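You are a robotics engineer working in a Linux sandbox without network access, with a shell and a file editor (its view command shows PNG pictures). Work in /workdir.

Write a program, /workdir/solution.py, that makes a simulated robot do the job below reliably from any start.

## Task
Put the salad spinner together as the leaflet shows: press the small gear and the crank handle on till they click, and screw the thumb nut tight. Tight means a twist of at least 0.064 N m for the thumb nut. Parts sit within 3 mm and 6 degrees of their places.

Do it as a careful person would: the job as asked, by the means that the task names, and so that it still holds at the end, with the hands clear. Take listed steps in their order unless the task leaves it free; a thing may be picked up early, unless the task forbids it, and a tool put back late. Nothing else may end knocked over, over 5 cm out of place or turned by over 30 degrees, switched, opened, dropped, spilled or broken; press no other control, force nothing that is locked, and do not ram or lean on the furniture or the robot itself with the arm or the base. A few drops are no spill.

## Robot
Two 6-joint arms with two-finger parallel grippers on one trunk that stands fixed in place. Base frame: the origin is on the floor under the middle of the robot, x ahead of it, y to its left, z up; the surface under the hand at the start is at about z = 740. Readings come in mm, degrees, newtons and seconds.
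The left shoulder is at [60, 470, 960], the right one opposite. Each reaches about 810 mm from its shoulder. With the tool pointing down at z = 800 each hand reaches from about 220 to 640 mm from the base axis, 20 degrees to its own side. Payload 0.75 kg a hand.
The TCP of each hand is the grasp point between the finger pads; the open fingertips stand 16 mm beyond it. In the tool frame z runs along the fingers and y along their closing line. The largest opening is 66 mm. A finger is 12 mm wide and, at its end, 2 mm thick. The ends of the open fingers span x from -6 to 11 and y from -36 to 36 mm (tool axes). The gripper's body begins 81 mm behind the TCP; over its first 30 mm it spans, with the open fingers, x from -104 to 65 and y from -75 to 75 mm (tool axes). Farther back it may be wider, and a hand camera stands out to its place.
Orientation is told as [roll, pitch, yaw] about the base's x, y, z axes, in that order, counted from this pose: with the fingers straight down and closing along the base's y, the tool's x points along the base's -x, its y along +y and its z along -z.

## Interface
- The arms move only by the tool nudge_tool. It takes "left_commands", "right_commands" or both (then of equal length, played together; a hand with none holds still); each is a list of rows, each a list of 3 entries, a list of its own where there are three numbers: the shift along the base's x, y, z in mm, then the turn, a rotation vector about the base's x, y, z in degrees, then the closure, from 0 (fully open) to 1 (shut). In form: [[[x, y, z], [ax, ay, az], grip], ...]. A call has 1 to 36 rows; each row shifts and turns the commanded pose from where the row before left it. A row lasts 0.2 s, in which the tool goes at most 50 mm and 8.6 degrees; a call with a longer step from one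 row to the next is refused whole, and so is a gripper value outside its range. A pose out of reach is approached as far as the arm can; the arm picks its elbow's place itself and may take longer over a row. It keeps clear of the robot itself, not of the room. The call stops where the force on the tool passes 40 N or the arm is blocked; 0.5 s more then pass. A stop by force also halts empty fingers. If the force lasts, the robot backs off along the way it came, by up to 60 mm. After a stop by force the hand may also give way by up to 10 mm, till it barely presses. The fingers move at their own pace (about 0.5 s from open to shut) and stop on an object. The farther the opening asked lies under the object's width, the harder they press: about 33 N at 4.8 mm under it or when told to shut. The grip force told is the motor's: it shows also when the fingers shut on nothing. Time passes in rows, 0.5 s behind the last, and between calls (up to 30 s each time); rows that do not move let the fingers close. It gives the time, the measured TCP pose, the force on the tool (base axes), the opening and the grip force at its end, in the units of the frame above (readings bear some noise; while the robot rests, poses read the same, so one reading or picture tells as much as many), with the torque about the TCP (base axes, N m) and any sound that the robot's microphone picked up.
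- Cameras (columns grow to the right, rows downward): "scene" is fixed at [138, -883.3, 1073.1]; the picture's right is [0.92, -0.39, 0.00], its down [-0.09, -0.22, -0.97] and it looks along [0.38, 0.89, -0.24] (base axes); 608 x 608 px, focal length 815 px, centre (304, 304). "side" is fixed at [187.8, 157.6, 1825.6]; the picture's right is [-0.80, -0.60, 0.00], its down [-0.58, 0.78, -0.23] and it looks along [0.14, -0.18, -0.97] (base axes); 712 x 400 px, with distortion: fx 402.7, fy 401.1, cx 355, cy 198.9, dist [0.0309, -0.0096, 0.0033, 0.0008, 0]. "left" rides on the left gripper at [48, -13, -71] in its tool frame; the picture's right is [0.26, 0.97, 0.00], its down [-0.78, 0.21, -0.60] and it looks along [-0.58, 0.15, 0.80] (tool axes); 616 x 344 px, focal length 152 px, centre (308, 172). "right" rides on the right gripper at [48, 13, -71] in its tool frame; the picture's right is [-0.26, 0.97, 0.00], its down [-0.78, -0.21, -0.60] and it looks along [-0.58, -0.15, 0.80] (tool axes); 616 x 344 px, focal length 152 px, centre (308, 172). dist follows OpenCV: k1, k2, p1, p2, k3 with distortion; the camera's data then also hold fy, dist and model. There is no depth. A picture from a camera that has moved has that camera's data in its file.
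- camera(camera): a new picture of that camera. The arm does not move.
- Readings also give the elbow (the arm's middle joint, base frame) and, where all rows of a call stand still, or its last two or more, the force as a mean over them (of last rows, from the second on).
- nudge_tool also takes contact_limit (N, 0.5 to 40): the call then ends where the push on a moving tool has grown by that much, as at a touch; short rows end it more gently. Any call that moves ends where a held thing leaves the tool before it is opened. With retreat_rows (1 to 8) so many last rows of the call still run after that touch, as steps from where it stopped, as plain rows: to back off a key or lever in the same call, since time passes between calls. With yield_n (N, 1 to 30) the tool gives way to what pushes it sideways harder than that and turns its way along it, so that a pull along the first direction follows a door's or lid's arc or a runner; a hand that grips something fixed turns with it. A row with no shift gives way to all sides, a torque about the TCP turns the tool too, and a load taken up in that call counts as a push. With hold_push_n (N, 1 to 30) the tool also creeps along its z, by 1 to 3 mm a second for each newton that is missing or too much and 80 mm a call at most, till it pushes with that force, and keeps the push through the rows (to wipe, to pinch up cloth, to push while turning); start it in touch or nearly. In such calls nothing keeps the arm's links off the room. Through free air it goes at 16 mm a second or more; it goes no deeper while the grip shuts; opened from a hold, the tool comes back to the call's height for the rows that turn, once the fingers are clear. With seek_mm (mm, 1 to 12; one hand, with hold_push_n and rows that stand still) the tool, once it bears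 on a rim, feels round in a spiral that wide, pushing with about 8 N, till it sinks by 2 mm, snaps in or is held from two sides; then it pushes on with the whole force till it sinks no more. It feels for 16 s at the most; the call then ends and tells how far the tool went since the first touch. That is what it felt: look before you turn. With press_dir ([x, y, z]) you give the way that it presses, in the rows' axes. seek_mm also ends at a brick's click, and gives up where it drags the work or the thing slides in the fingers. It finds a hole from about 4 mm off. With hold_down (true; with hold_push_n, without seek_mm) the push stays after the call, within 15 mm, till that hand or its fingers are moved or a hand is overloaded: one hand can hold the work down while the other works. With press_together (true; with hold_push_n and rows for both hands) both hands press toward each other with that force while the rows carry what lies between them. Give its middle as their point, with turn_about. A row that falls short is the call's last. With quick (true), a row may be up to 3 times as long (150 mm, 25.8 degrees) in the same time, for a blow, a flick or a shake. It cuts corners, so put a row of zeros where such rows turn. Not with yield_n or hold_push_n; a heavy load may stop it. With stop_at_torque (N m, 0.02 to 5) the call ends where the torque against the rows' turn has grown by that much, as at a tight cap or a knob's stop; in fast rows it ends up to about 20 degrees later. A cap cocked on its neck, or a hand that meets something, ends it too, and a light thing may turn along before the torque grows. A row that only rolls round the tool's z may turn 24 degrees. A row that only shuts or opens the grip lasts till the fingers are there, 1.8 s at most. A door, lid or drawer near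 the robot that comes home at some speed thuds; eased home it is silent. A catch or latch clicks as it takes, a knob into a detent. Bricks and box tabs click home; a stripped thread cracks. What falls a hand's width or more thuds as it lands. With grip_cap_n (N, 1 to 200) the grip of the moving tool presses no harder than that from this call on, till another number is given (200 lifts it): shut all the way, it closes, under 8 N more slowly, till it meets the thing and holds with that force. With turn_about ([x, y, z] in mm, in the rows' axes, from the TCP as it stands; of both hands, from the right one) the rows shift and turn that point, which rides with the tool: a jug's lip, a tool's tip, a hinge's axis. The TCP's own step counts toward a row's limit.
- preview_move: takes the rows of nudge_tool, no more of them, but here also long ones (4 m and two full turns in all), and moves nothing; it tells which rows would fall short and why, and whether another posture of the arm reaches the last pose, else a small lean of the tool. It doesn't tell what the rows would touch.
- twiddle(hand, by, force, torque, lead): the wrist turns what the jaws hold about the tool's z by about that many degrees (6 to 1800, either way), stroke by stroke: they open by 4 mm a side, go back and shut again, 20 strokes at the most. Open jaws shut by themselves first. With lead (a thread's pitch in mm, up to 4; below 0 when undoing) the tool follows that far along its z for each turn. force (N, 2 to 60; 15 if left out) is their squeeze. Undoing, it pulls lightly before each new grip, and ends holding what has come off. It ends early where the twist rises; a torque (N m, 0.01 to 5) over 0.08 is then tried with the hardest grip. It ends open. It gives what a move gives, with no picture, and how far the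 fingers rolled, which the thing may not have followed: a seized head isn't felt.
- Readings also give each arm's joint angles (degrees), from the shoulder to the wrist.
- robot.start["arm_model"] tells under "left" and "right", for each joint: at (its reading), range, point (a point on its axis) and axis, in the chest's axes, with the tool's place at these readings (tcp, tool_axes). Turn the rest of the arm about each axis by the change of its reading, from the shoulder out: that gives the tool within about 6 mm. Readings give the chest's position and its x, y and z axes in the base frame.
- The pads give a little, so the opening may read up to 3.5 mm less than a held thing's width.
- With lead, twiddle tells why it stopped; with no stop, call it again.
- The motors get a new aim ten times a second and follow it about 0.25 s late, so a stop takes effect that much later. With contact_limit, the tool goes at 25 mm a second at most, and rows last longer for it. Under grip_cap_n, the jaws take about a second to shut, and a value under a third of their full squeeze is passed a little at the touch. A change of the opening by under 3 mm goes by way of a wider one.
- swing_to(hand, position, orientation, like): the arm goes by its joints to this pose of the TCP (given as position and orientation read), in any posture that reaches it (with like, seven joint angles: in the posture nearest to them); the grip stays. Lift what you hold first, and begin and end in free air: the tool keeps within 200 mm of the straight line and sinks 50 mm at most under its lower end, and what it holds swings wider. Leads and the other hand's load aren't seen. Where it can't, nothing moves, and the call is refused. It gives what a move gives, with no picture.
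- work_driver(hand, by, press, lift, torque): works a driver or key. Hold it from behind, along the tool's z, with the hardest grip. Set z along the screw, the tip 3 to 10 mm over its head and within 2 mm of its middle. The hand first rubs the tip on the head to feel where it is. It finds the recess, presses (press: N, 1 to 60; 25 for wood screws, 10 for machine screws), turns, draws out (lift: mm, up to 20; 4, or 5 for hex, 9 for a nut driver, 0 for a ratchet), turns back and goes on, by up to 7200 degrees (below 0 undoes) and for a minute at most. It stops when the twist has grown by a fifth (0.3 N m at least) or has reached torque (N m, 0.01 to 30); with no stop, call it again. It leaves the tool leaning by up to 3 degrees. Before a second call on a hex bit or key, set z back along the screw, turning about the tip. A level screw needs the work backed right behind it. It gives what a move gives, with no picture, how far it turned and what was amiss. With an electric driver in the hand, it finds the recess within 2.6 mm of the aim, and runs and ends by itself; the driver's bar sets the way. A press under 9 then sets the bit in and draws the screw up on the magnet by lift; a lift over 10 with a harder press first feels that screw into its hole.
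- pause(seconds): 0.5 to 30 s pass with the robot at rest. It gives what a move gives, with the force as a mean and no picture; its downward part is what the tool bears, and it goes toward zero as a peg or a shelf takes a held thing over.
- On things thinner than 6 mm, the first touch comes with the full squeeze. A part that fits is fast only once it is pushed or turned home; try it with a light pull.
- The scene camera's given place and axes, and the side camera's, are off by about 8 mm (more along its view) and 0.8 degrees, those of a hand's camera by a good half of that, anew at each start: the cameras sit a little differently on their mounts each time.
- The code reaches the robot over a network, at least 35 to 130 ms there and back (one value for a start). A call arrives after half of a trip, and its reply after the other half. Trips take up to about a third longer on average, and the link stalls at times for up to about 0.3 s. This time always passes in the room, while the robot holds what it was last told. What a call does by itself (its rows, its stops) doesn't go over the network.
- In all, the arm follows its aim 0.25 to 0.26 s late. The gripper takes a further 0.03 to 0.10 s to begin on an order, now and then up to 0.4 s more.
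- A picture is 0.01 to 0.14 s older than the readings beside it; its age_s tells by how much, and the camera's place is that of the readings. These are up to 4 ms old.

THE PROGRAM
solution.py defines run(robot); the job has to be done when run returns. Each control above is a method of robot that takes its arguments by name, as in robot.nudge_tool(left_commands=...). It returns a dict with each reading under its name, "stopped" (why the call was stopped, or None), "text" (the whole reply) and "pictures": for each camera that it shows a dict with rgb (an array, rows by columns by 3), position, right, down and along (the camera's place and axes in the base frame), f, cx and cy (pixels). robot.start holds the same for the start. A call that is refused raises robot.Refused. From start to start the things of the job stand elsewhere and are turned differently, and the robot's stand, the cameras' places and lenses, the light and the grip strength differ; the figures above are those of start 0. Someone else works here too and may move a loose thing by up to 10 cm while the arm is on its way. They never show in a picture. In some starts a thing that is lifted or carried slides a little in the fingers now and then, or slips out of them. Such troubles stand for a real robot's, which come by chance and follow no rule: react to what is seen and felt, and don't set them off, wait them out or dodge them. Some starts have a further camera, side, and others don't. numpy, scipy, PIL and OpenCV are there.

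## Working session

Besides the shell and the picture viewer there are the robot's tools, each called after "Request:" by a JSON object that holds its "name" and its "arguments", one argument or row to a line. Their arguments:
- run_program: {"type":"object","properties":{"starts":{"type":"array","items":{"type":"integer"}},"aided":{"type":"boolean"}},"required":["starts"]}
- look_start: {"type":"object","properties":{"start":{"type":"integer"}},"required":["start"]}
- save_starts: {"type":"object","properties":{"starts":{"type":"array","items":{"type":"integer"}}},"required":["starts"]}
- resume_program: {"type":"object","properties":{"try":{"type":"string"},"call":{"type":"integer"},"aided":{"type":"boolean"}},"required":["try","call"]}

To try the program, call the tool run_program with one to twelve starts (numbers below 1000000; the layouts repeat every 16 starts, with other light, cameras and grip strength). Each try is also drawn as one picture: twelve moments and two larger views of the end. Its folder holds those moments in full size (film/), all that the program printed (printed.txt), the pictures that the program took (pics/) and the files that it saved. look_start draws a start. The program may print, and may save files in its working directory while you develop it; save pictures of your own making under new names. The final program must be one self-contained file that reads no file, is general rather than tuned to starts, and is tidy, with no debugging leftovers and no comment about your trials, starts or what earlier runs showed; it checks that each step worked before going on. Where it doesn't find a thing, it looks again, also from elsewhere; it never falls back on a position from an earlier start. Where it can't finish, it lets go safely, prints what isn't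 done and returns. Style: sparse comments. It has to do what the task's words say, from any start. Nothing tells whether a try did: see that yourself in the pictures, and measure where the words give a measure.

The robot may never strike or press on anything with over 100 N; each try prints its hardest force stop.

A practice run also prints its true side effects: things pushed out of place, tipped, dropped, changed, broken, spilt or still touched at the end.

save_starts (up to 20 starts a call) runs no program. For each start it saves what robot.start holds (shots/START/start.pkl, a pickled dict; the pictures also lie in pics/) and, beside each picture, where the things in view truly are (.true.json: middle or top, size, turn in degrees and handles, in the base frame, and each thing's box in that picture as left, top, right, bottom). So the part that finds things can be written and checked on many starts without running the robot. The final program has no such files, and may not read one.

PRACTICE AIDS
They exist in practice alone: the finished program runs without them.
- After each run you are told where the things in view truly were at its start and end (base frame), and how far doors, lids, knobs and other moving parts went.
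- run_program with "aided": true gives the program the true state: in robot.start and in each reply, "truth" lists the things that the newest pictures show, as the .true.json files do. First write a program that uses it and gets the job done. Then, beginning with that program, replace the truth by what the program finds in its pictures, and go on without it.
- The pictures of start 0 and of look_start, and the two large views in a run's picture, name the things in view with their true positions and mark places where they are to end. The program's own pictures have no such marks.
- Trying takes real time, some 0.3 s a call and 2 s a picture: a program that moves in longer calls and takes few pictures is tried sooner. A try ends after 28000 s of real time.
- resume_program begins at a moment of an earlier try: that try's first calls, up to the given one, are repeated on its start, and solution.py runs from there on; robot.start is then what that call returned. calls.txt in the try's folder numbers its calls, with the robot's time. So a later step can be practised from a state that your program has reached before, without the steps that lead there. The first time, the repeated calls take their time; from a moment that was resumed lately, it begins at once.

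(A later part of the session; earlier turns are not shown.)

```bash
cd /workdir; cat src/35_find.py; cat x17.py; cat build.py
```

```text
# ---------------------------------------------------------------- finding parts

# radius and height of the round face that shows best from above
FACES = {"bowl": (74, 4), "basket": (78, 62), "disc": (79, 8), "lid": (91, 9),
         "wheel": (35, 6), "gear": (14, 8), "nut": (13.5, 10), "handle": (12, 20)}
# how the handle lies on its side and the wheel on its back
FALLEN = {"handle": rot([-83, 0, 0]), "wheel": rot([-165.7, 0, 0]) @ spin(-90)}
WORKTOP = np.array([[225.0, -640.0], [715.0, 640.0]])


def round_mask(radius, size):
    return (np.hypot(*np.ogrid[-size:size + 1, -size:size + 1]) <= radius).astype(np.float32)


def candidates(view, name, base, near=None, within=None):
    """Places on the plane at height base where a round patch has the part's colour and size."""
    radius, level = FACES[name]
    step = 2.0 if radius < 40 else 4.0
    low, high = WORKTOP if near is None else (near[:2] - within, near[:2] + within)
    corner, size = low - radius - 20, ((high - low + 2 * radius + 40) / step).astype(int)
    clear = view.from_above(view.clear(), base + level, corner, size, step)
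    like = view.from_above(view.colour(SHAPES[name].colour), base + level, corner, size, step) * clear
    band = lambda a, b: round_mask(b / step, int(b / step) + 1) - round_mask(a / step, int(b / step) + 1)
    bands = (band(61, 74), band(25, 55)) if name == "bowl" else (band(-1, radius), band(radius + 4, radius + 14))
    (inside, seen), (outside, _) = (
        [cv2.filter2D(m, -1, k / k.sum(), borderType=cv2.BORDER_CONSTANT) for m in (like, clear)] for k in bands)
    score = (inside / (seen + 0.02) - outside / (_ + 0.02)) * (np.minimum(seen, _) > (0.7 if radius < 40 else 0.4))
    found = []
    for _ in range(4):
        i = np.array(np.unravel_index(np.argmax(score), score.shape))
        if score[tuple(i)] < 0.25:
            break
        if np.all(corner + i * step > np.maximum(low, WORKTOP[0] - 50)) and np.all(corner + i * step < np.minimum(high, WORKTOP[1])):
            found.append((np.r_[corner + i * step, base], float(score[tuple(i)])))
        cv2.circle(score, (int(i[1]), int(i[0])), int(1.5 * radius / step), 0, -1)
    return found


def best_turn(view, pose, colour, inside, outside, angles):
    """The pose turned about its axis so that the inside points show the colour and the others don't."""
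    def mean(points, R):
        uv = view.pixels(pose.p + points @ R.T)
        seen = view.sample(view.clear(), uv)
        return np.sum(view.sample(view.colour(colour), uv) * seen), np.sum(seen)

    def contrast(R):
        (a, m), (b, n) = mean(inside, R), mean(outside, R)
        return (a / m - b / n) * min(m / len(inside) * 1.5, 1) if min(m, n) > 1 else 0.0

    scores = [contrast(pose.R @ spin(a)) for a in angles]
    return Pose(pose.p, pose.R @ spin(angles[int(np.argmax(scores))]), pose.support, pose.count, pose.info), max(scores)


def with_turn(view, name, pose):
    """Finds how the part is turned, for those where it shows."""
    if name == "wheel":
        arm = np.array([(x, y, 22) for x in range(30, 56, 3) for y in (-4, 0, 4)] + [(PIN, 0, z) for z in range(22, 37)])
        return best_turn(view, pose, "green", arm, np.vstack([arm @ spin(a).T for a in (-30, 30)]), range(0, 360, 2))[0]
    if name == "gear":
        tips = np.vstack([circle(r, 10, count=12) for r in (13, 14, 15)])
        return best_turn(view, pose, "orange", tips, tips @ spin(15).T, range(0, 30, 3))[0]
    if name == "lid":
        stud = np.array([(STUD + x, y, z) for x, y in ((0, 0), (2.5, 0), (-2.5, 0), (0, 2.5), (0, -2.5)) for z in range(24, 54, 3)])
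        return best_turn(view, pose, "dark", stud, np.vstack([stud @ spin(a).T for a in (-25, 25)]), range(0, 360, 2))[0]
    return pose


def turn_to_stud(view, lid, known):
    """Turns the lid's pose to where the stud's tip shows; if it is hidden, to the known turn."""
    rough = with_turn(view, "lid", lid).R
    turns = [rough] if known is None else [lid.R @ spin(heading(lid.R.T @ known[:, 0])), rough]
    tip = max((fit(STUD_TIP, [view], Pose(lid.p + R @ spin(a) @ [STUD, 0, 54]), (4, 2, 1.5), (2, 2, 0.01), 0.01)
               for R in turns for a in range(-6, 7, 3)), key=lambda pose: pose.support * min(pose.count, 12))
    if tip.support > 0.35 and tip.count > 8:
        lid.R = lid.R @ spin(heading(lid.R.T @ (tip.p - lid.p)))
    else:
        stud = lid.p + turned((8, 30), (8, 54), x=STUD, count=8) @ turns[0].T
        lid.R = rough if view.sample(view.clear(), view.pixels(stud)).min() > 0.5 else turns[0]


def lies(pose):
    return tilt_of(pose.R) > 45


def lowest(name, R):
    return np.min(np.vstack(SHAPES[name].solids) @ R[2])


def footing(name, pose):
    """The height of what a part stands or lies on."""
    return pose.p[2] + (lowest(name, pose.R) if name in FALLEN else 0)


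def fallen_handle(view, p):
    """The best fit of the handle on its side, where a standing one would show at p."""
    middle = view.on_plane(view.pixels(p + 20 * UP), p[2] + 11.4)
    return max((fit(SHAPES["handle"], [view], Pose(middle - 15 * R[:, 2], R), (4, 2, 1.5), (30, 30, 2), 0.7, 15.0)
                for a in range(0, 360, 30) for R in [spin(a) @ FALLEN["handle"]]), key=lambda pose: pose.support)


def fallen_wheel(view, p):
    """The best fit of the wheel propped up on something or on its back, where a level one would show at p."""
    middle, crank = view.on_plane(view.pixels(p + 6 * UP), p[2] + 22) + 2 * UP, circle(5, -7, x=52, count=12)
    back = best_turn(view, Pose(middle), "green", crank, np.vstack([crank @ spin(a).T for a in (-30, 30)]), range(0, 360, 3))[0].R
    upright = with_turn(view, "wheel", Pose(p + 3 * UP)).R
    guesses = [(WHEEL_FROM_BELOW, Pose(middle + 4 * toward(a), spin(b - 90) @ back @ FALLEN["wheel"]))
               for a in (0, 120, 240) for b in (-8, -4, 0, 4, 8)]
    guesses += [(SHAPES["wheel"], Pose(p + 6 * UP, rot(12 * toward(a)) @ spin(b) @ upright))
                for a in range(0, 360, 90) for b in (-4, 0, 4)]
    return max((fit(shape, [view], guess, (8, 4, 2, 1.5), (30, 30, 4), 10.0, 3.0) for shape, guess in guesses),
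               key=lambda pose: pose.support)


def detect(view, name, base=TABLE + 2, near=None, within=None, avoid=(), known=None):
    """The best fit of the part in the picture, or None. known is how the part was turned when last seen."""
    best, big = None, FACES[name][0] > 40
    for p, score in candidates(view, name, base, near, within):
        if any(norm(flat(p - c)) < r for c, r in avoid):
            continue
        guesses = [Pose(p) if big else with_turn(view, name, Pose(p))]
        if name == "wheel" and known is not None:
            guesses.append(Pose(p, spin(heading(known[:, 0]))))
        for shift in [np.zeros(3)] + [3 * toward(a) for a in range(0, 360, 90) if near is not None and score > 0.5]:
            pose = max((fit(SHAPES[name], [view], Pose(g.p + shift, g.R), (8, 4, 2, 1.5) if big else (4, 2, 1.5), (30, 30, 3),
                            3.0 if big else 0.7, 3.0 if name in ("wheel", "gear") else 0.01) for g in guesses),
                       key=lambda pose: pose.support)
            pose.score = score * pose.support
            if pose.support > 0.5 and abs(pose.p[2] - base) < 22 and (best is None or pose.score > best.score):
                best = pose
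            if pose.support > (0.88 if big else 0.7):
                break
        fallen, doubt, enough = (fallen_wheel, 0.62, 0.55) if name == "wheel" else (fallen_handle, 0.85, 0.7)
        if name in FALLEN and base < TABLE + 15 and near is not None and score > 0.4 and pose.support < doubt:
            pose = fallen(view, p)
            pose.score = score * (pose.support - 0.1)
            if pose.support > enough and (best is None or pose.score > best.score):
                best = pose
    if best and name == "lid":
        turn_to_stud(view, best, known)
    return best


def slide(shape, view, guess, turns, leans):
    """The held part's pose, searched along the ways in which it can slide, tip and turn in the fingers."""
    edges = [e for e in shape.outline(view, guess.p, guess.R, 4.0) if e[3] == shape.colour]
    if not edges:
        return guess
    points, _, normals = (np.vstack([e[i] for e in edges]) for i in range(3))
    pivot, best = view.p + 8 * view.R[:, 2], (-np.inf, guess)
    like, clear, limit = view.colour(shape.colour), view.clear(), np.array(view.rgb.shape[1::-1]) - 1
    at = lambda image, uv: image[tuple(np.moveaxis(np.clip(np.rint(uv), 0, limit).astype(int), 2, 0)[::-1])]
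    shifts = np.mgrid[-6:6.1:1.0, 0:1, -9:30.1:1.5].reshape(3, -1).T
    strict = 1.5 * (len(edges) > 1)  # among several rings, one that misses the part shows that they are mixed up
    for tip, lean in product(range(-15, 16, 3), leans):
        swung = rot(view.R @ [lean, tip, 0])
        p = pivot + swung @ (guess.p - pivot) + shifts @ view.R.T
        for turn in turns:
            R = swung @ guess.R @ spin(turn)
            uv = view.pixels(p[:, None] + points @ R.T)
            seen, inside = at(clear, uv), at(like, uv - 2.5 * normals)
            step = (inside - at(like, uv + 2.5 * normals) - strict * (1 - inside)) * seen
            score = step.sum(1) / (seen.sum(1) + 0.2 * len(points)) - 0.004 * (abs(tip) + 2 * abs(lean) + np.linalg.norm(shifts, axis=1))
            best = max(best, (score.max(), Pose(p[np.argmax(score)], R)), key=lambda c: c[0])
    return best[1]
def run(robot):
    for t in robot.start.get('truth', []): TRUTH[t['name'].split()[-1]] = t
    j=Job(robot)
    if STATE: restore(j,STATE)
    try: go(j)
    except Exception: print(traceback.format_exc()); _print('CRASH')
    dump()
after(Job, 'measure_held', lambda j, r, arm, v: f'{ps(r)} {tr(arm.holds)} {ori_s(arm)} w{arm.width}' if lies(j.parts[arm.holds]) else '')
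after(Job, 'release', lambda j, r, arm: f'{ori_s(arm)} {tr("wheel")}')
after(Job, 'righting_turn', lambda j, r, arm, p: f'{tilt_of(r):.0f}')
after(Arm, 'grip', lambda arm, r, w, **k: f'{w} -> {arm.width} tcp {v3(arm.pose[0])} {tr("wheel")}')
_grasps = Job.grasps; MODE = [0]
def grasps(j, arm, name, lean):
    if not MODE[0]: yield from _grasps(j, arm, name, lean); return
    pose = j.parts[name]
    for turn in (0, 180):
        R = tool_frame(heading(pose.R[:, 0]) + turn, -38)
        low = min((R @ [x, 0, 15.65])[2] for x in (-1, 8.65))
        yield turn / 20, flat(pose.p - R @ [2.5, 0, 10], pose.p[2] + 10 - low), R
Job.grasps = grasps
def flip(j, rng):
    j.search('wheel'); j.set_aside('wheel'); j.search('wheel')
    MODE[0] = 1
    try:
        arm = j.choose_arm('wheel')[0]; j.pick(arm, 'wheel', 0)
    finally: MODE[0] = 0
    keep = j.parts['wheel']; j.parts['wheel'] = Pose(keep.p, FALLEN['wheel']); p = j.free_place(arm, 'wheel'); j.parts['wheel'] = keep
    out = heading(p - arm.shoulder) + rng.uniform(-25, 25)
    R = tool_frame(out, 72); Q = R @ arm.held.R; p = p - lowest('wheel', Q) * UP
    j.carry(arm, p + 60 * UP, Q); arm.lower(*arm.tool_pose(p + 2 * UP, Q))
    arm.grip(40); arm.holds = None
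    arm.move(arm.pose[0] - 70 * R[:, 2], R, 8.0); arm.rise(70); j.link.call('pause', seconds=1.0)
    j.look_from(arm, p)
    j.parts['wheel'] = Pose(flat(p, 744))
    print('Trouble INJECT', tr('wheel'))
    return True
def fetch(j):
    name = 'wheel'; target = flat(j.spot, 880)
    arm, lean, needed = j.choose_arm(name, target)
    if needed > max(lean + 8, 20):
        j.set_aside(name)
        arm, lean, _ = j.choose_arm(name, target)
    j.pick(arm, name, lean)
    if lies(j.parts[name]): raise Failed('fallen over')
    j.put_aside(arm)
def go(j):
    rng = np.random.default_rng(int(abs(j.link.reading['right_position'][0] * 10 + j.link.reading['left_ft_force'][0] * 1000)))
    whole(j, 0, 4)
    for k in range(2):
        if not j.attempt(lambda: flip(j, rng), 2): break
        mark(j, f'f{k}')
        ok = j.attempt(lambda: fetch(j), 3); print('Trouble RESULT', ok, tr('wheel'))
        if not ok: break
import sys,glob,pickle,base64
# usage: build.py [exp.py [run tag]]   (no args: final program)
src=''.join(open(f).read() for f in sorted(glob.glob('/workdir/src/*.py')))
if len(sys.argv)>1:
    src+=open('/workdir/hook.py').read()
    blob=None
    if len(sys.argv)>2:
        d=pickle.load(open(glob.glob(f'/workdir/runs/{sys.argv[2]}*/log.pkl')[0],'rb')); b=d['states'][sys.argv[3]]; print('resume at call',pickle.loads(b)['call']); blob=base64.b64encode(b).decode()
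    src+=f'\nSTATE={blob!r}\n'+open(sys.argv[1]).read()
open('/workdir/solution.py','w').write(src); compile(src,'s','exec')
```

```bash
cd /workdir; cat runs/051_start91/trace.txt | cut -c1-220 | tail -80
```

```text
   [373] right hand out of reach, approached as far as the arm can: row 1 (row 1: joint 4, 6 at its end (1 is at the shoulder); short by 7.0 mm and 6.0 degrees)
   [374] right hand out of reach, approached as far as the arm can: row 1 (row 1: joint 4, 6 at its end (1 is at the shoulder); short by 7.0 mm and 6.0 degrees)
 374 lower: BLOCKED 3.0,4.8,189.0
   [376] right hand out of reach, approached as far as the arm can: row 1 (row 1: joint 4, 6 at its end (1 is at the shoulder); short by 24.0 mm and 6.0 degrees)
   [378] right hand out of reach, approached as far as the arm can: row 1 (row 1: joint 4, 6 at its end (1 is at the shoulder); short by 13.0 mm and 6.0 degrees)
   [379] right hand out of reach, approached as far as the arm can: row 1 (row 1: joint 4, 6 at its end (1 is at the shoulder); short by 9.0 mm and 6.0 degrees)
   [380] right hand out of reach, approached as far as the arm can: row 1 (row 1: joint 4, 6 at its end (1 is at the shoulder); short by 9.0 mm and 6.0 degrees)
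 380 lower: BLOCKED 9.1,3.0,245.1
   [382] right hand out of reach, approached as far as the arm can: row 1 (row 1: joint 4, 6 at its end (1 is at the shoulder); short by 7.0 mm and 6.0 degrees)
Trouble: the wheel could not be gripped.
 387 grip: 66.0 -> 65.9 tcp 457.9,-274.1,802.4 T(493,-309 z744 y106 t0)
   [389] right hand out of reach, approached as far as the arm can: row 9 (row 9: joint 6 at its end (1 is at the shoulder); short by 2.0 mm and 7.0 degrees)
   [390] right hand out of reach, approached as far as the arm can: row 1 (row 1: joint 6 at its end (1 is at the shoulder); short by 19.0 mm and 7.0 degrees)
   [392] right hand out of reach, approached as far as the arm can: row 1 (row 1: joint 6 at its end (1 is at the shoulder); short by 8.0 mm and 7.0 degrees)
   [393] right hand out of reach, approached as far as the arm can: row 1 (row 1: joint 6 at its end (1 is at the shoulder); short by 7.0 mm and 8.0 degrees)
   [394] right hand out of reach, approached as far as the arm can: row 1 (row 1: joint 6 at its end (1 is at the shoulder); short by 8.0 mm and 8.0 degrees)
 394 lower: BLOCKED -11.9,36.0,141.3
   [396] right hand out of reach, approached as far as the arm can: row 1 (row 1: joint 6 at its end (1 is at the shoulder); short by 5.0 mm and 4.0 degrees)
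   [397] right hand out of reach, approached as far as the arm can: row 1 (row 1: joint 6 at its end (1 is at the shoulder); short by 10.0 mm and 7.0 degrees)
   [399] right hand out of reach, approached as far as the arm can: row 1 (row 1: joint 6 at its end (1 is at the shoulder); short by 3.0 mm and 7.0 degrees)
   [400] right hand out of reach, approached as far as the arm can: row 1 (row 1: joint 6 at its end (1 is at the shoulder); short by 7.0 mm and 7.0 degrees)
   [401] right hand out of reach, approached as far as the arm can: row 1 (row 1: joint 6 at its end (1 is at the shoulder); short by 5.0 mm and 7.0 degrees)
 401 lower: BLOCKED -2.5,34.5,200.9
   [403] right hand out of reach, approached as far as the arm can: row 1 (row 1: joint 6 at its end (1 is at the shoulder); short by 6.0 mm and 3.0 degrees)
   [404] right hand out of reach, approached as far as the arm can: row 1 (row 1: joint 6 at its end (1 is at the shoulder); short by 13.0 mm and 6.0 degrees)
   [406] right hand out of reach, approached as far as the arm can: row 1 (row 1: joint 6 at its end (1 is at the shoulder); short by 4.0 mm and 7.0 degrees)
   [407] right hand out of reach, approached as far as the arm can: row 1 (row 1: joint 6 at its end (1 is at the shoulder); short by 5.0 mm and 7.0 degrees)
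   [408] right hand out of reach, approached as far as the arm can: row 1 (row 1: joint 6 at its end (1 is at the shoulder); short by 5.0 mm and 7.0 degrees)
 408 lower: BLOCKED 5.2,30.0,259.7
   [410] right hand out of reach, approached as far as the arm can: row 1 (row 1: joint 5, 6 at its end (1 is at the shoulder); short by 3.0 mm and 3.0 degrees)
   [411] right hand out of reach, approached as far as the arm can: row 1 (row 1: joint 5, 6 at its end (1 is at the shoulder); short by 6.0 mm and 7.0 degrees)
   [413] right hand out of reach, approached as far as the arm can: row 1 (row 1: joint 5, 6 at its end (1 is at the shoulder); short by 6.0 mm and 6.0 degrees)
   [414] right hand out of reach, approached as far as the arm can: row 1 (row 1: joint 5, 6 at its end (1 is at the shoulder); short by 6.0 mm and 7.0 degrees)
   [415] right hand out of reach, approached as far as the arm can: row 1 (row 1: joint 5, 6 at its end (1 is at the shoulder); short by 10.0 mm and 6.0 degrees)
 415 lower: BLOCKED 9.5,26.5,313.1
   [416] right hand out of reach, approached as far as the arm can: row 2 (row 2: joint 5, 6 at its end (1 is at the shoulder); short by 10.0 mm and 0.0 degrees)
   [417] right hand out of reach, approached as far as the arm can: row 1 (row 1: joint 5, 6 at its end (1 is at the shoulder); short by 5.0 mm and 6.0 degrees)
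   [418] right hand out of reach, approached as far as the arm can: row 1 (row 1: joint 5, 6 at its end (1 is at the shoulder); short by 6.0 mm and 6.0 degrees)
   [420] right hand out of reach, approached as far as the arm can: row 1 (row 1: joint 5, 6 at its end (1 is at the shoulder); short by 7.0 mm and 6.0 degrees)
   [421] right hand out of reach, approached as far as the arm can: row 1 (row 1: joint 5, 6 at its end (1 is at the shoulder); short by 6.0 mm and 6.0 degrees)
   [422] right hand out of reach, approached as far as the arm can: row 1 (row 1: joint 5, 6 at its end (1 is at the shoulder); short by 11.0 mm and 6.0 degrees)
 422 lower: BLOCKED 11.8,23.5,320.1
   [423] right hand out of reach, approached as far as the arm can: row 2 (row 2: joint 5, 6 at its end (1 is at the shoulder); short by 6.0 mm and 0.0 degrees)
   [424] right hand out of reach, approached as far as the arm can: row 1 (row 1: joint 5, 6 at its end (1 is at the shoulder); short by 5.0 mm and 6.0 degrees)
   [425] right hand out of reach, approached as far as the arm can: row 1 (row 1: joint 5, 6 at its end (1 is at the shoulder); short by 7.0 mm and 6.0 degrees)
   [427] right hand out of reach, approached as far as the arm can: row 1 (row 1: joint 5, 6 at its end (1 is at the shoulder); short by 7.0 mm and 6.0 degrees)
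   [428] right hand out of reach, approached as far as the arm can: row 1 (row 1: joint 5, 6 at its end (1 is at the shoulder); short by 5.0 mm and 6.0 degrees)
   [429] right hand out of reach, approached as far as the arm can: row 1 (row 1: joint 5, 6 at its end (1 is at the shoulder); short by 11.0 mm and 6.0 degrees)
 429 lower: BLOCKED 13.7,19.9,320.5
   [430] right hand out of reach, approached as far as the arm can: row 2 (row 2: joint 5, 6 at its end (1 is at the shoulder); short by 7.0 mm and 0.0 degrees)
Trouble: the wheel could not be gripped.
   [431] right hand out of reach, approached as far as the arm can: row 1 (row 1: joint 5, 6 at its end (1 is at the shoulder); short by 9.0 mm and 6.0 degrees)
   [437] right hand out of reach, approached as far as the arm can: row 9 (row 9: joint 6 at its end (1 is at the shoulder); short by 2.0 mm and 8.0 degrees)
   [438] right hand out of reach, approached as far as the arm can: row 1 (row 1: joint 6 at its end (1 is at the shoulder); short by 7.0 mm and 7.0 degrees)
   [440] right hand out of reach, approached as far as the arm can: row 1 (row 1: joint 6 at its end (1 is at the shoulder); short by 8.0 mm and 7.0 degrees)
   [441] right hand out of reach, approached as far as the arm can: row 1 (row 1: joint 6 at its end (1 is at the shoulder); short by 7.0 mm and 8.0 degrees)
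   [442] right hand out of reach, approached as far as the arm can: row 1 (row 1: joint 6 at its end (1 is at the shoulder); short by 8.0 mm and 8.0 degrees)
 442 lower: BLOCKED -12.1,34.8,143.1
   [444] right hand out of reach, approached as far as the arm can: row 1 (row 1: joint 6 at its end (1 is at the shoulder); short by 4.0 mm and 4.0 degrees)
   [445] right hand out of reach, approached as far as the arm can: row 1 (row 1: joint 6 at its end (1 is at the shoulder); short by 10.0 mm and 7.0 degrees)
   [447] right hand out of reach, approached as far as the arm can: row 1 (row 1: joint 6 at its end (1 is at the shoulder); short by 3.0 mm and 7.0 degrees)
   [448] right hand out of reach, approached as far as the arm can: row 1 (row 1: joint 6 at its end (1 is at the shoulder); short by 6.0 mm and 7.0 degrees)
   [449] right hand out of reach, approached as far as the arm can: row 1 (row 1: joint 6 at its end (1 is at the shoulder); short by 6.0 mm and 7.0 degrees)
 449 lower: BLOCKED -2.7,33.3,204.4
   [451] right hand out of reach, approached as far as the arm can: row 1 (row 1: joint 6 at its end (1 is at the shoulder); short by 6.0 mm and 4.0 degrees)
   [452] right hand out of reach, approached as far as the arm can: row 1 (row 1: joint 6 at its end (1 is at the shoulder); short by 4.0 mm and 7.0 degrees)
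   [454] right hand out of reach, approached as far as the arm can: row 1 (row 1: joint 6 at its end (1 is at the shoulder); short by 5.0 mm and 7.0 degrees)
   [455] right hand out of reach, approached as far as the arm can: row 1 (row 1: joint 6 at its end (1 is at the shoulder); short by 5.0 mm and 7.0 degrees)
   [456] right hand out of reach, approached as far as the arm can: row 1 (row 1: joint 6 at its end (1 is at the shoulder); short by 5.0 mm and 7.0 degrees)
 456 lower: BLOCKED 5.3,30.8,265.0
   [457] right hand out of reach, approached as far as the arm can: row 5 (row 5: joint 5 at its end (1 is at the shoulder); short by 5.0 mm and 0.0 degrees)
   [458] right hand out of reach, approached as far as the arm can: row 1 (row 1: joint 5, 6 at its end (1 is at the shoulder); short by 3.0 mm and 4.0 degrees)
   [459] right hand out of reach, approached as far as the arm can: row 1 (row 1: joint 5, 6 at its end (1 is at the shoulder); short by 5.0 mm and 7.0 degrees)
   [461] right hand out of reach, approached as far as the arm can: row 1 (row 1: joint 5, 6 at its end (1 is at the shoulder); short by 7.0 mm and 6.0 degrees)
   [462] right hand out of reach, approached as far as the arm can: row 1 (row 1: joint 5, 6 at its end (1 is at the shoulder); short by 6.0 mm and 7.0 degrees)
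   [463] right hand out of reach, approached as far as the arm can: row 1 (row 1: joint 5, 6 at its end (1 is at the shoulder); short by 10.0 mm and 6.0 degrees)
 463 lower: BLOCKED 10.4,24.8,312.1
   [464] right hand out of reach, approached as far as the arm can: row 2 (row 2: joint 5, 6 at its end (1 is at the shoulder); short by 10.0 mm and 0.0 degrees)
Trouble: the wheel could not be gripped.
Trouble RESULT False T(493,-309 z744 y106 t0)
```

```bash
cd /workdir; grep -n "INJECT" runs/051_start91/trace.txt; awk '/INJECT/{c++} c>=1' runs/051_start91/trace.txt | cut -c1-200 | head -70; cat src/40_arm.py
```

```text
85:Trouble INJECT T(533,-313 z744 y-7 t0)
144:Trouble INJECT T(493,-309 z744 y106 t0)
Trouble INJECT T(533,-313 z744 y-7 t0)
== f0 at call 246 clock 321.4 pics 50 cpu 36 wall 595
 251 search: wheel (522.3,-316.0,742.3 y-8 t0.1 s0.67/100) T(533,-313 z744 y-7 t0)
 259 grip: 0 -> 20.8 tcp 519.4,-316.1,770.1 T(533,-312 z744 y-7 t0)
 260 pick: wheel (522.1,-316.3,744.3 y-8 t0.3 s0.70/217) r lean0 q6 -151 str487 w20.8 held 2.7,-0.0,25.8 T(535,-312 z768 y-7 t0)
 260 free_place: 524.0,-316.0,744.0
 272 push: 0.0 (524.6,-316.7,744.0 y-162 t0.2) T(518,-314 z744 y-160 t0) F-2
 273 grip: 34.5 -> 34.6 tcp 527.7,-316.2,771.6 T(518,-314 z744 y-160 t0)
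 274 release: r lean1 q6 11 str500 T(518,-314 z744 y-160 t0)
Trouble RESULT True T(518,-314 z744 y-160 t0)
 275 grip: 48.6 -> 48.5 tcp 529.5,-315.6,810.3 T(518,-314 z744 y-160 t0)
 278 search: wheel (524.5,-315.7,744.6 y-161 t0.1 s0.63/127) T(518,-314 z744 y-160 t0)
 285 grip: 0 -> 20.8 tcp 526.7,-314.7,769.2 T(517,-313 z744 y-160 t0)
 286 pick: wheel (524.6,-316.2,744.1 y-161 t0.1 s0.67/205) r lean1 q6 2 str493 w20.8 held 2.5,-0.0,25.2 T(516,-314 z767 y-160 t1)
 286 free_place: 524.0,-316.0,744.0
 297 push: 0.0 (526.7,-317.0,743.5 y-162 t0.4) T(520,-314 z744 y-161 t0) F-1
 298 grip: 34.5 -> 34.7 tcp 529.3,-315.8,770.1 T(520,-315 z744 y-161 t0)
 299 release: r lean1 q6 3 str495 T(520,-315 z744 y-161 t0)
 302 search: wheel (526.7,-316.0,744.5 y-162 t0.1 s0.63/132) T(520,-315 z744 y-161 t0)
   [305] right hand out of reach, approached as far as the arm can: row 11 (row 11: joint 4 at its end (1 is at the shoulder); short by 3.0 mm and 3.0 degrees)
   [306] right hand out of reach, approached as far as the arm can: row 8 (row 8: joint 4 at its end (1 is at the shoulder); short by 2.0 mm and 6.0 degrees)
   [307] right hand out of reach, approached as far as the arm can: row 16 (row 16: joint 4 at its end (1 is at the shoulder); short by 2.0 mm and 5.0 degrees)
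   [308] right hand out of reach, approached as far as the arm can: row 2 (row 2: joint 4, 6 at its end (1 is at the shoulder); short by 0.0 mm and 5.0 degrees)
   [309] right hand out of reach, approached as far as the arm can: row 1 (row 1: joint 4, 6 at its end (1 is at the shoulder); short by 3.0 mm and 7.0 degrees)
   [310] right hand out of reach, approached as far as the arm can: row 1 (row 1: joint 4, 6 at its end (1 is at the shoulder); short by 2.0 mm and 7.0 degrees)
 310 lower: BLOCKED -9.6,-9.6,20.1
   [312] right hand out of reach, approached as far as the arm can: row 1 (row 1: joint 4, 6 at its end (1 is at the shoulder); short by 18.0 mm and 7.0 degrees)
   [314] right hand out of reach, approached as far as the arm can: row 1 (row 1: joint 4, 6 at its end (1 is at the shoulder); short by 1.0 mm and 6.0 degrees)
   [315] right hand out of reach, approached as far as the arm can: row 1 (row 1: joint 4, 6 at its end (1 is at the shoulder); short by 2.0 mm and 7.0 degrees)
   [316] right hand out of reach, approached as far as the arm can: row 1 (row 1: joint 4, 6 at its end (1 is at the shoulder); short by 1.0 mm and 7.0 degrees)
 316 lower: BLOCKED -5.6,-11.6,66.3
   [318] right hand out of reach, approached as far as the arm can: row 1 (row 1: joint 4, 6 at its end (1 is at the shoulder); short by 17.0 mm and 7.0 degrees)
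   [320] right hand out of reach, approached as far as the arm can: row 1 (row 1: joint 4, 6 at its end (1 is at the shoulder); short by 10.0 mm and 7.0 degrees)
   [321] right hand out of reach, approached as far as the arm can: row 1 (row 1: joint 4, 6 at its end (1 is at the shoulder); short by 9.0 mm and 7.0 degrees)
   [322] right hand out of reach, approached as far as the arm can: row 1 (row 1: joint 4, 6 at its end (1 is at the shoulder); short by 8.0 mm and 6.0 degrees)
 322 lower: BLOCKED -0.3,-10.4,120.5
   [324] right hand out of reach, approached as far as the arm can: row 1 (row 1: joint 4, 6 at its end (1 is at the shoulder); short by 18.0 mm and 7.0 degrees)
   [326] right hand out of reach, approached as far as the arm can: row 1 (row 1: joint 4, 6 at its end (1 is at the shoulder); short by 11.0 mm and 6.0 degrees)
   [327] right hand out of reach, approached as far as the arm can: row 1 (row 1: joint 4, 6 at its end (1 is at the shoulder); short by 9.0 mm and 7.0 degrees)
   [328] right hand out of reach, approached as far as the arm can: row 1 (row 1: joint 4, 6 at its end (1 is at the shoulder); short by 3.0 mm and 7.0 degrees)
 328 lower: BLOCKED 0.6,-10.5,174.3
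   [330] right hand out of reach, approached as far as the arm can: row 1 (row 1: joint 4, 6 at its end (1 is at the shoulder); short by 21.0 mm and 7.0 degrees)
   [332] right hand out of reach, approached as far as the arm can: row 1 (row 1: joint 4, 6 at its end (1 is at the shoulder); short by 8.0 mm and 4.0 degrees)
   [334] right hand out of reach, approached as far as the arm can: row 1 (row 1: joint 4, 6 at its end (1 is at the shoulder); short by 12.0 mm and 3.0 degrees)
 335 search: wheel (512.1,-319.5,742.3 y-138 t0.1 s0.66/100) T(520,-315 z744 y-161 t0)
   [343] right hand out of reach, approached as far as the arm can: row 1 (row 1: joint 6 at its end (1 is at the shoulder); short by 4.0 mm and 2.0 degrees)
 345 grip: 0 -> 19.7 tcp 516.2,-313.6,770.1 T(520,-307 z744 y-159 t0)
 346 pick: wheel (521.8,-310.1,744.9 y-161 t0.7 s0.69/194) r lean37 q6 2 str356 w19.6 held -10.6,-0.0,23.7 T(514,-309 z760 y-159 t1)
 346 free_place: 468.0,-308.0,744.0
   [349] right hand out of reach, approached as far as the arm can: row 30 (row 30: joint 6 at its end (1 is at the shoulder); short by 2.0 mm and 4.0 degrees)
   [350] right hand out of reach, approached as far as the arm can: row 1 (row 1: joint 6 at its end (1 is at the shoulder); short by 2.0 mm and 4.0 degrees)
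   [351] right hand out of reach, approached as far as the arm can: row 1 (row 1: joint 6 at its end (1 is at the shoulder); short by 13.0 mm and 3.0 degrees)
   [352] right hand out of reach, approached as far as the arm can: row 1 (row 1: joint 6 at its end (1 is at the shoulder); short by 13.0 mm and 3.0 degrees)
   [353] right hand out of reach, approached as far as the arm can: row 1 (row 1: joint 6 at its end (1 is at the shoulder); short by 12.0 mm and 3.0 degrees)
 353 lower: BLOCKED 31.2,-3.8,124.1
   [354] heard: thud
 354 grip: 40 -> 40.1 tcp 474.0,-316.2,906.5 T(493,-309 z744 y106 t0)
   [355] right hand out of reach, approached as far as the arm can: row 1 (row 1: joint 6 at its end (1 is at the shoulder); short by 4.0 mm and 4.0 degrees)
   [358] right hand out of reach, approached as far as the arm can: row 12 (row 12: joint 6 at its end (1 is at the shoulder); short by 3.0 mm and 2.0 degrees)
Trouble INJECT T(493,-309 z744 y106 t0)
== f1 at call 359 clock 519.2 pics 67 cpu 70 wall 935
   [360] right hand out of reach, approached as far as the arm can: row 20 (row 20: joint 4 at its end (1 is at the shoulder); short by 2.0 mm and 4.0 degrees)
   [363] right hand out of reach, approached as far as the arm can: row 19 (row 19: joint 4, 6 at its end (1 is at the shoulder); short by 0.0 mm and 4.0 degrees)
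   [364] right hand out of reach, approached as far as the arm can: row 1 (row 1: joint 4, 6 at its end (1 is at the shoulder); short by 7.0 mm and 5.0 degrees)
   [366] right hand out of reach, approached as far as the arm can: row 1 (row 1: joint 4, 6 at its end (1 is at the shoulder); short by 7.0 mm and 6.0 degrees)
   [367] right hand out of reach, approached as far as the arm can: row 1 (row 1: joint 4, 6 at its end (1 is at the shoulder); short by 5.0 mm and 6.0 degrees)
   [368] right hand out of reach, approached as far as the arm can: row 1 (row 1: joint 4, 6 at its end (1 is at the shoulder); short by 5.0 mm and 6.0 degrees)
 368 lower: BLOCKED -3.5,5.8,138.8
   [370] right hand out of reach, approached as far as the arm can: row 1 (row 1: joint 4, 6 at its end (1 is at the shoulder); short by 23.0 mm and 6.0 degrees)
   [372] right hand out of reach, approached as far as the arm can: row 1 (row 1: joint 4, 6 at its end (1 is at the shoulder); short by 10.0 mm and 6.0 degrees)


# ---------------------------------------------------------------- the arms

STIFFNESS = 4.0  # N m per degree, shoulder and elbow
REACH = 585.0  # shoulder to wrist, with the elbow still a little bent
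OPEN = 66.0


class Link:
    """The robot, its latest readings and what its microphone has picked up."""

    def __init__(self, robot):
        self.robot, self.reading, self.snapped = robot, robot.start, False

    def call(self, name, **arguments):
        try:
            reply = getattr(self.robot, name)(**arguments)
        except self.robot.Refused as refusal:
            raise Failed(f"{name} was refused: {refusal}")
        if "clock" in reply:
            self.reading = reply
        self.snapped |= "snap" in str(reply.get("heard"))
        return reply


class Arm:
    """Poses are true ones: the joints' readings plus the offsets that the pictures have shown."""

    def __init__(self, link, side):
        self.link, self.side, self.shoulder = link, side, shoulder(side)
        self.offset, self.lead, self.bias = np.zeros(6), np.zeros(6), np.zeros(3)
        self.lens, self.gain = mount(side), np.ones(3)
        self.closure, self.holds, self.held, self.command = 0.0, None, None, DOWN

    def read(self, name):
        return np.asarray(self.link.reading[f"{self.side}_{name}"], float)

    @property
    def joints(self):
        R = Rotation.from_euler("xyz", self.read("orientation"), degrees=True).as_matrix() @ DOWN
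        return inverse(self.side, self.read("position"), R)

    @property
    def pose(self):
        return self.forward(self.joints)

    @property
    def width(self):
        return float(self.read("gripper_width"))

    @property
    def twist(self):
        return -SIDE[self.side] * self.joints[5]

    def forward(self, q):
        return forward(self.side, q + self.offset)

    def inverse(self, p, R):
        return inverse(self.side, p, R) - self.offset

    def stretch(self, p, R):
        return norm(p - 200 * R[:, 2] - self.shoulder)

    def drawn_in(self, p, R):
        """The nearest place at that height which is in reach."""
        wrist = p - 200 * R[:, 2] - self.shoulder
        return p - unit(flat(wrist)) * max(0.0, norm(wrist[:2]) - np.sqrt(REACH ** 2 - wrist[2] ** 2))

    def look(self):
        return View(self, self.link.call("camera", camera=self.side)["pictures"][self.side], self.width)

    def play_rows(self, rows, **limits):
        """Plays rows of (shift, turn) and keeps track of the commanded orientation."""
        for i in range(0, len(rows), 36):
            batch = [[list(map(float, shift)), list(map(float, turn)), self.closure] for shift, turn in rows[i:i + 36]]
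            stopped = self.link.call("nudge_tool", **{f"{self.side}_commands": batch}, **limits)["stopped"]
            if stopped:
                self.lead, self.command = np.zeros(6), forward(self.side, self.joints)[1]
                return stopped
            for _, turn, _ in batch:
                self.command = rot(turn) @ self.command
        return None

    def roll(self, angle, step=23.0, **limits):
        """Turns the last joint alone."""
        count = int(abs(angle) / step) + 1
        return self.play_rows([(np.zeros(3), self.command[:, 2] * angle / count)] * count, **limits)

    def send(self, path):
        """Commands these joint angles, one row each."""
        poses = [forward(self.side, q) for q in [self.joints + self.lead, *path]]
        rows = []
        for (p0, R0), (p1, R1) in zip(poses, poses[1:]):
            shift, turn = p1 - p0, rotvec(R1 @ R0.T)
            parts = int(max(norm(shift) / 48, norm(turn) / 8.4)) + 1
            rows += [(shift / parts, turn / parts)] * parts
        stopped = self.play_rows(rows)
        if not stopped:
            self.lead = path[-1] - self.joints
        return stopped

    def play(self):
        """How many degrees friction holds each joint behind its command."""
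        p, R = self.pose
        return np.array([0.15, 0.13 + 0.0016 * norm(flat(p - 200 * R[:, 2] - self.shoulder)), 0.38, 0.1, 0.17, 0.1])

    def move(self, p, R, step=30.0):
        """A straight move, with each joint's command leading it by its play."""
        p0, start, play = self.pose[0], self.joints, self.play()
        change = self.inverse(p, R) - start
        count = int(max(norm(p - p0) / step, np.abs(change).max() / 6.5)) + 1
        last, lead, way, path = start, np.clip(self.lead, -play, play), np.zeros(6), []
        for t in np.arange(1, count + 1) / count:
            q = self.inverse(p0 + (p - p0) * t, self.forward(start + change * t)[1])
            way = np.where(np.abs(q - last) > 0.04 / count, np.sign(q - last), way)
            lead = np.where(way != 0, way * play, lead * 0.8)
            path.append(q + lead)
            last = q
        stopped = self.send(path)
        if not stopped:
            play = self.play()
            moved = ((self.joints - start) * way > 0.1) | (np.abs(change) > 2)
            self.lead = np.where(moved, way * play, np.clip(self.lead, -play, play))
        return stopped

    def turn_joints(self, change):
        """Turns single joints; the others keep their commands."""
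        play, start = self.play(), self.joints
        stopped = self.send([start + change + np.where(change == 0, np.clip(self.lead, -play, play), np.sign(change) * play)])
        self.lead = np.where((self.joints - start) * np.sign(change) > 0.1, np.sign(change) * play, np.clip(self.lead, -play, play))
        return stopped

    def lever(self, point):
        """How far a point of the tool moves for each degree of each joint."""
        q = self.joints
        places = [p + R @ point for p, R in map(self.forward, [q, *(q + 0.01 * np.eye(6))])]
        return 100 * (np.array(places[1:]) - places[0])

    def lower(self, p, R):
        """Comes down on the pose in shrinking steps, so that the big joints don't reverse. False if it is blocked."""
        short = False
        for _ in range(6):
            z = self.pose[0][2]
            gap = z - p[2]
            if gap < 1.5 and norm(flat(self.pose[0] - p)) < 2.5:
                break
            step = 0.6 * gap if gap > 7 else gap
            if self.move(flat(p, z - step), R, 12.0):
                return False
            again, short = short, z - self.pose[0][2] < 0.7 * step - 3
            if short and again or self.read("ft_force")[2] > (7 if short else 12):
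                return False
        return True

    def rise(self, height, step=10.0):
        p, R = self.pose
        self.travel(self.drawn_in(p + height * UP, R), R, 0.0, step)

    def reset_command(self):
        """Rises a little by a call that sets the command itself, so that the command is known exactly."""
        p, R = forward(self.side, self.joints)
        p = self.drawn_in(p + 30 * UP, R)
        angles = Rotation.from_matrix(R @ DOWN).as_euler("xyz", degrees=True)
        self.link.call("swing_to", hand=self.side, position=p.tolist(), orientation=angles.tolist(),
                       like=self.read("joint angles").tolist())
        self.lead, self.command = np.zeros(6), R

    def aim(self, point, target, tolerance):
        """Swings the wrist until the shoulder alone would bring that point of the tool down on the target."""
        for _ in range(int(4 / tolerance)):
            p, R = self.pose
            lever, miss = self.lever(point), target - p - R @ point
            miss -= lever[1] * miss[2] / lever[1, 2]
            change = np.linalg.solve(lever[3:5, :2].T, miss[:2])
            change *= np.abs(change) * np.linalg.norm(lever[3:5, :2], axis=1) > tolerance
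            if not change.any():
                break
            self.turn_joints(np.r_[0, 0, 0, np.clip(change, -1, 1), 0])

    def dip(self, depth):
        return self.turn_joints(np.eye(6)[1] * depth / -self.lever(np.zeros(3))[1, 2])

    def travel(self, p, R, height, step=35.0):
        """Up to that height, across, and down to the pose."""
        p0, R0 = self.pose
        legs = [(flat(p0, height), R0)] if p0[2] < height - 8 else []
        legs += [(flat(p, height), R)] if p[2] < height - 8 else []
        for q, Q in [(self.drawn_in(*leg), leg[1]) for leg in legs] + [(p, R)]:
            if self.move(q, Q, step):
                raise Failed(f"the {self.side} arm was stopped on its way")

    def grip(self, width, **limits):
        self.closure = float(np.clip(1 - width / OPEN, 0, 1))
        self.play_rows([(np.zeros(3), np.zeros(3))] * 2, **limits)

    def push(self, p, R, force, step=4.0):
        """Goes down to the pose; where it is blocked it presses with up to that force. Gives the height left.

        The shoulder and elbow lead by what an upright force bends them, so nothing is dragged sideways.
        """
        load, play = 0.0, self.play()
        for _ in range(40):
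            z, q = self.pose[0][2], self.joints
            if z < p[2] + 0.7:
                break
            change = self.inverse(flat(p, max(z - step, p[2])), R) - q
            bend = -np.degrees(self.lever(np.zeros(3))[:, 2]) * [0, 1, 1, 0, 0, 0] * load / 1000 / STIFFNESS
            lead = np.where(np.abs(change) > 0.15, np.sign(change) * play, np.clip(self.lead, -play, play))
            if self.send([q + change + np.r_[lead[0], play[1], lead[2:]] + bend]):
                break
            sunk = z - self.pose[0][2]
            if self.link.snapped:
                force = 0.0
            if sunk < 0.8:
                if load >= force:
                    break
                load = min(load + 4.0, force)
            elif sunk > 0.7 * step:
                load = max(load - 8.0, 0.0)
        left = self.pose[0][2] - p[2]
        self.send([self.joints])
        return left

    def part_pose(self):
        p, R = self.pose
        return Pose(p + R @ self.held.p, R @ self.held.R)

    def tool_pose(self, p, R):
        """The tool's pose that brings the held part to this pose."""
        tool = R @ self.held.R.T
        return p - tool @ self.held.p, tool


class Calibration:
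    """Finds the joints' offsets from round parts that lie level, at a known height, and are seen more than once."""

    def __init__(self, arms):
        self.arms, self.sightings = list(arms), []

    def add(self, view, name, pose, height, group):
        pose = fit(SHAPES[name], [view], pose, (3, 2, 1.5), (50, 50, 50), 20.0)
        if pose.support < 0.8 or pose.count < 60:
            return
        spread = np.linalg.inv(pose.info)[:5, :5] * 0.7 + np.diag([0.5, 0.5, 0.7, 0.2, 0.2]) ** 2
        self.sightings.append((view.arm, inverse(view.arm.side, *view.read), view.R.T @ (pose.p - view.p),
                               view.R.T @ pose.R[:, 2], np.linalg.cholesky(np.linalg.inv(spread)).T, height, group))

    def update(self):
        groups = list({s[-1]: 0 for s in self.sightings})

        def seen(x):
            for arm, q, p, axis, weight, height, group in self.sightings:
                tool_p, tool_R = forward(arm.side, q + x[:12].reshape(2, 6)[self.arms.index(arm)])
                yield tool_p + tool_R @ p, np.degrees(tool_R @ axis), weight, height, groups.index(group)

        def misses(x):
            return np.concatenate([weight @ np.r_[p - flat(x[12 + 2 * i:], height), -axis[1], axis[0]]
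                                   for p, axis, weight, height, i in seen(x)])

        if not groups:
            return
        x = np.concatenate([arm.offset for arm in self.arms])
        x = np.concatenate([x] + [np.median([s[0][:2] for s in seen(x) if s[-1] == i], 0) for i in range(len(groups))])
        usual = np.tile([0.9, 1.0, 1.5, 2.2, 2.2, 2.5], 2)
        for scale in (8.0, 2.0):
            x, _ = solve(misses, x, scale, lambda v: v[:12] / usual, steps=3)
        for arm, offset in zip(self.arms, x[:12].reshape(2, 6)):
            arm.offset = offset
```

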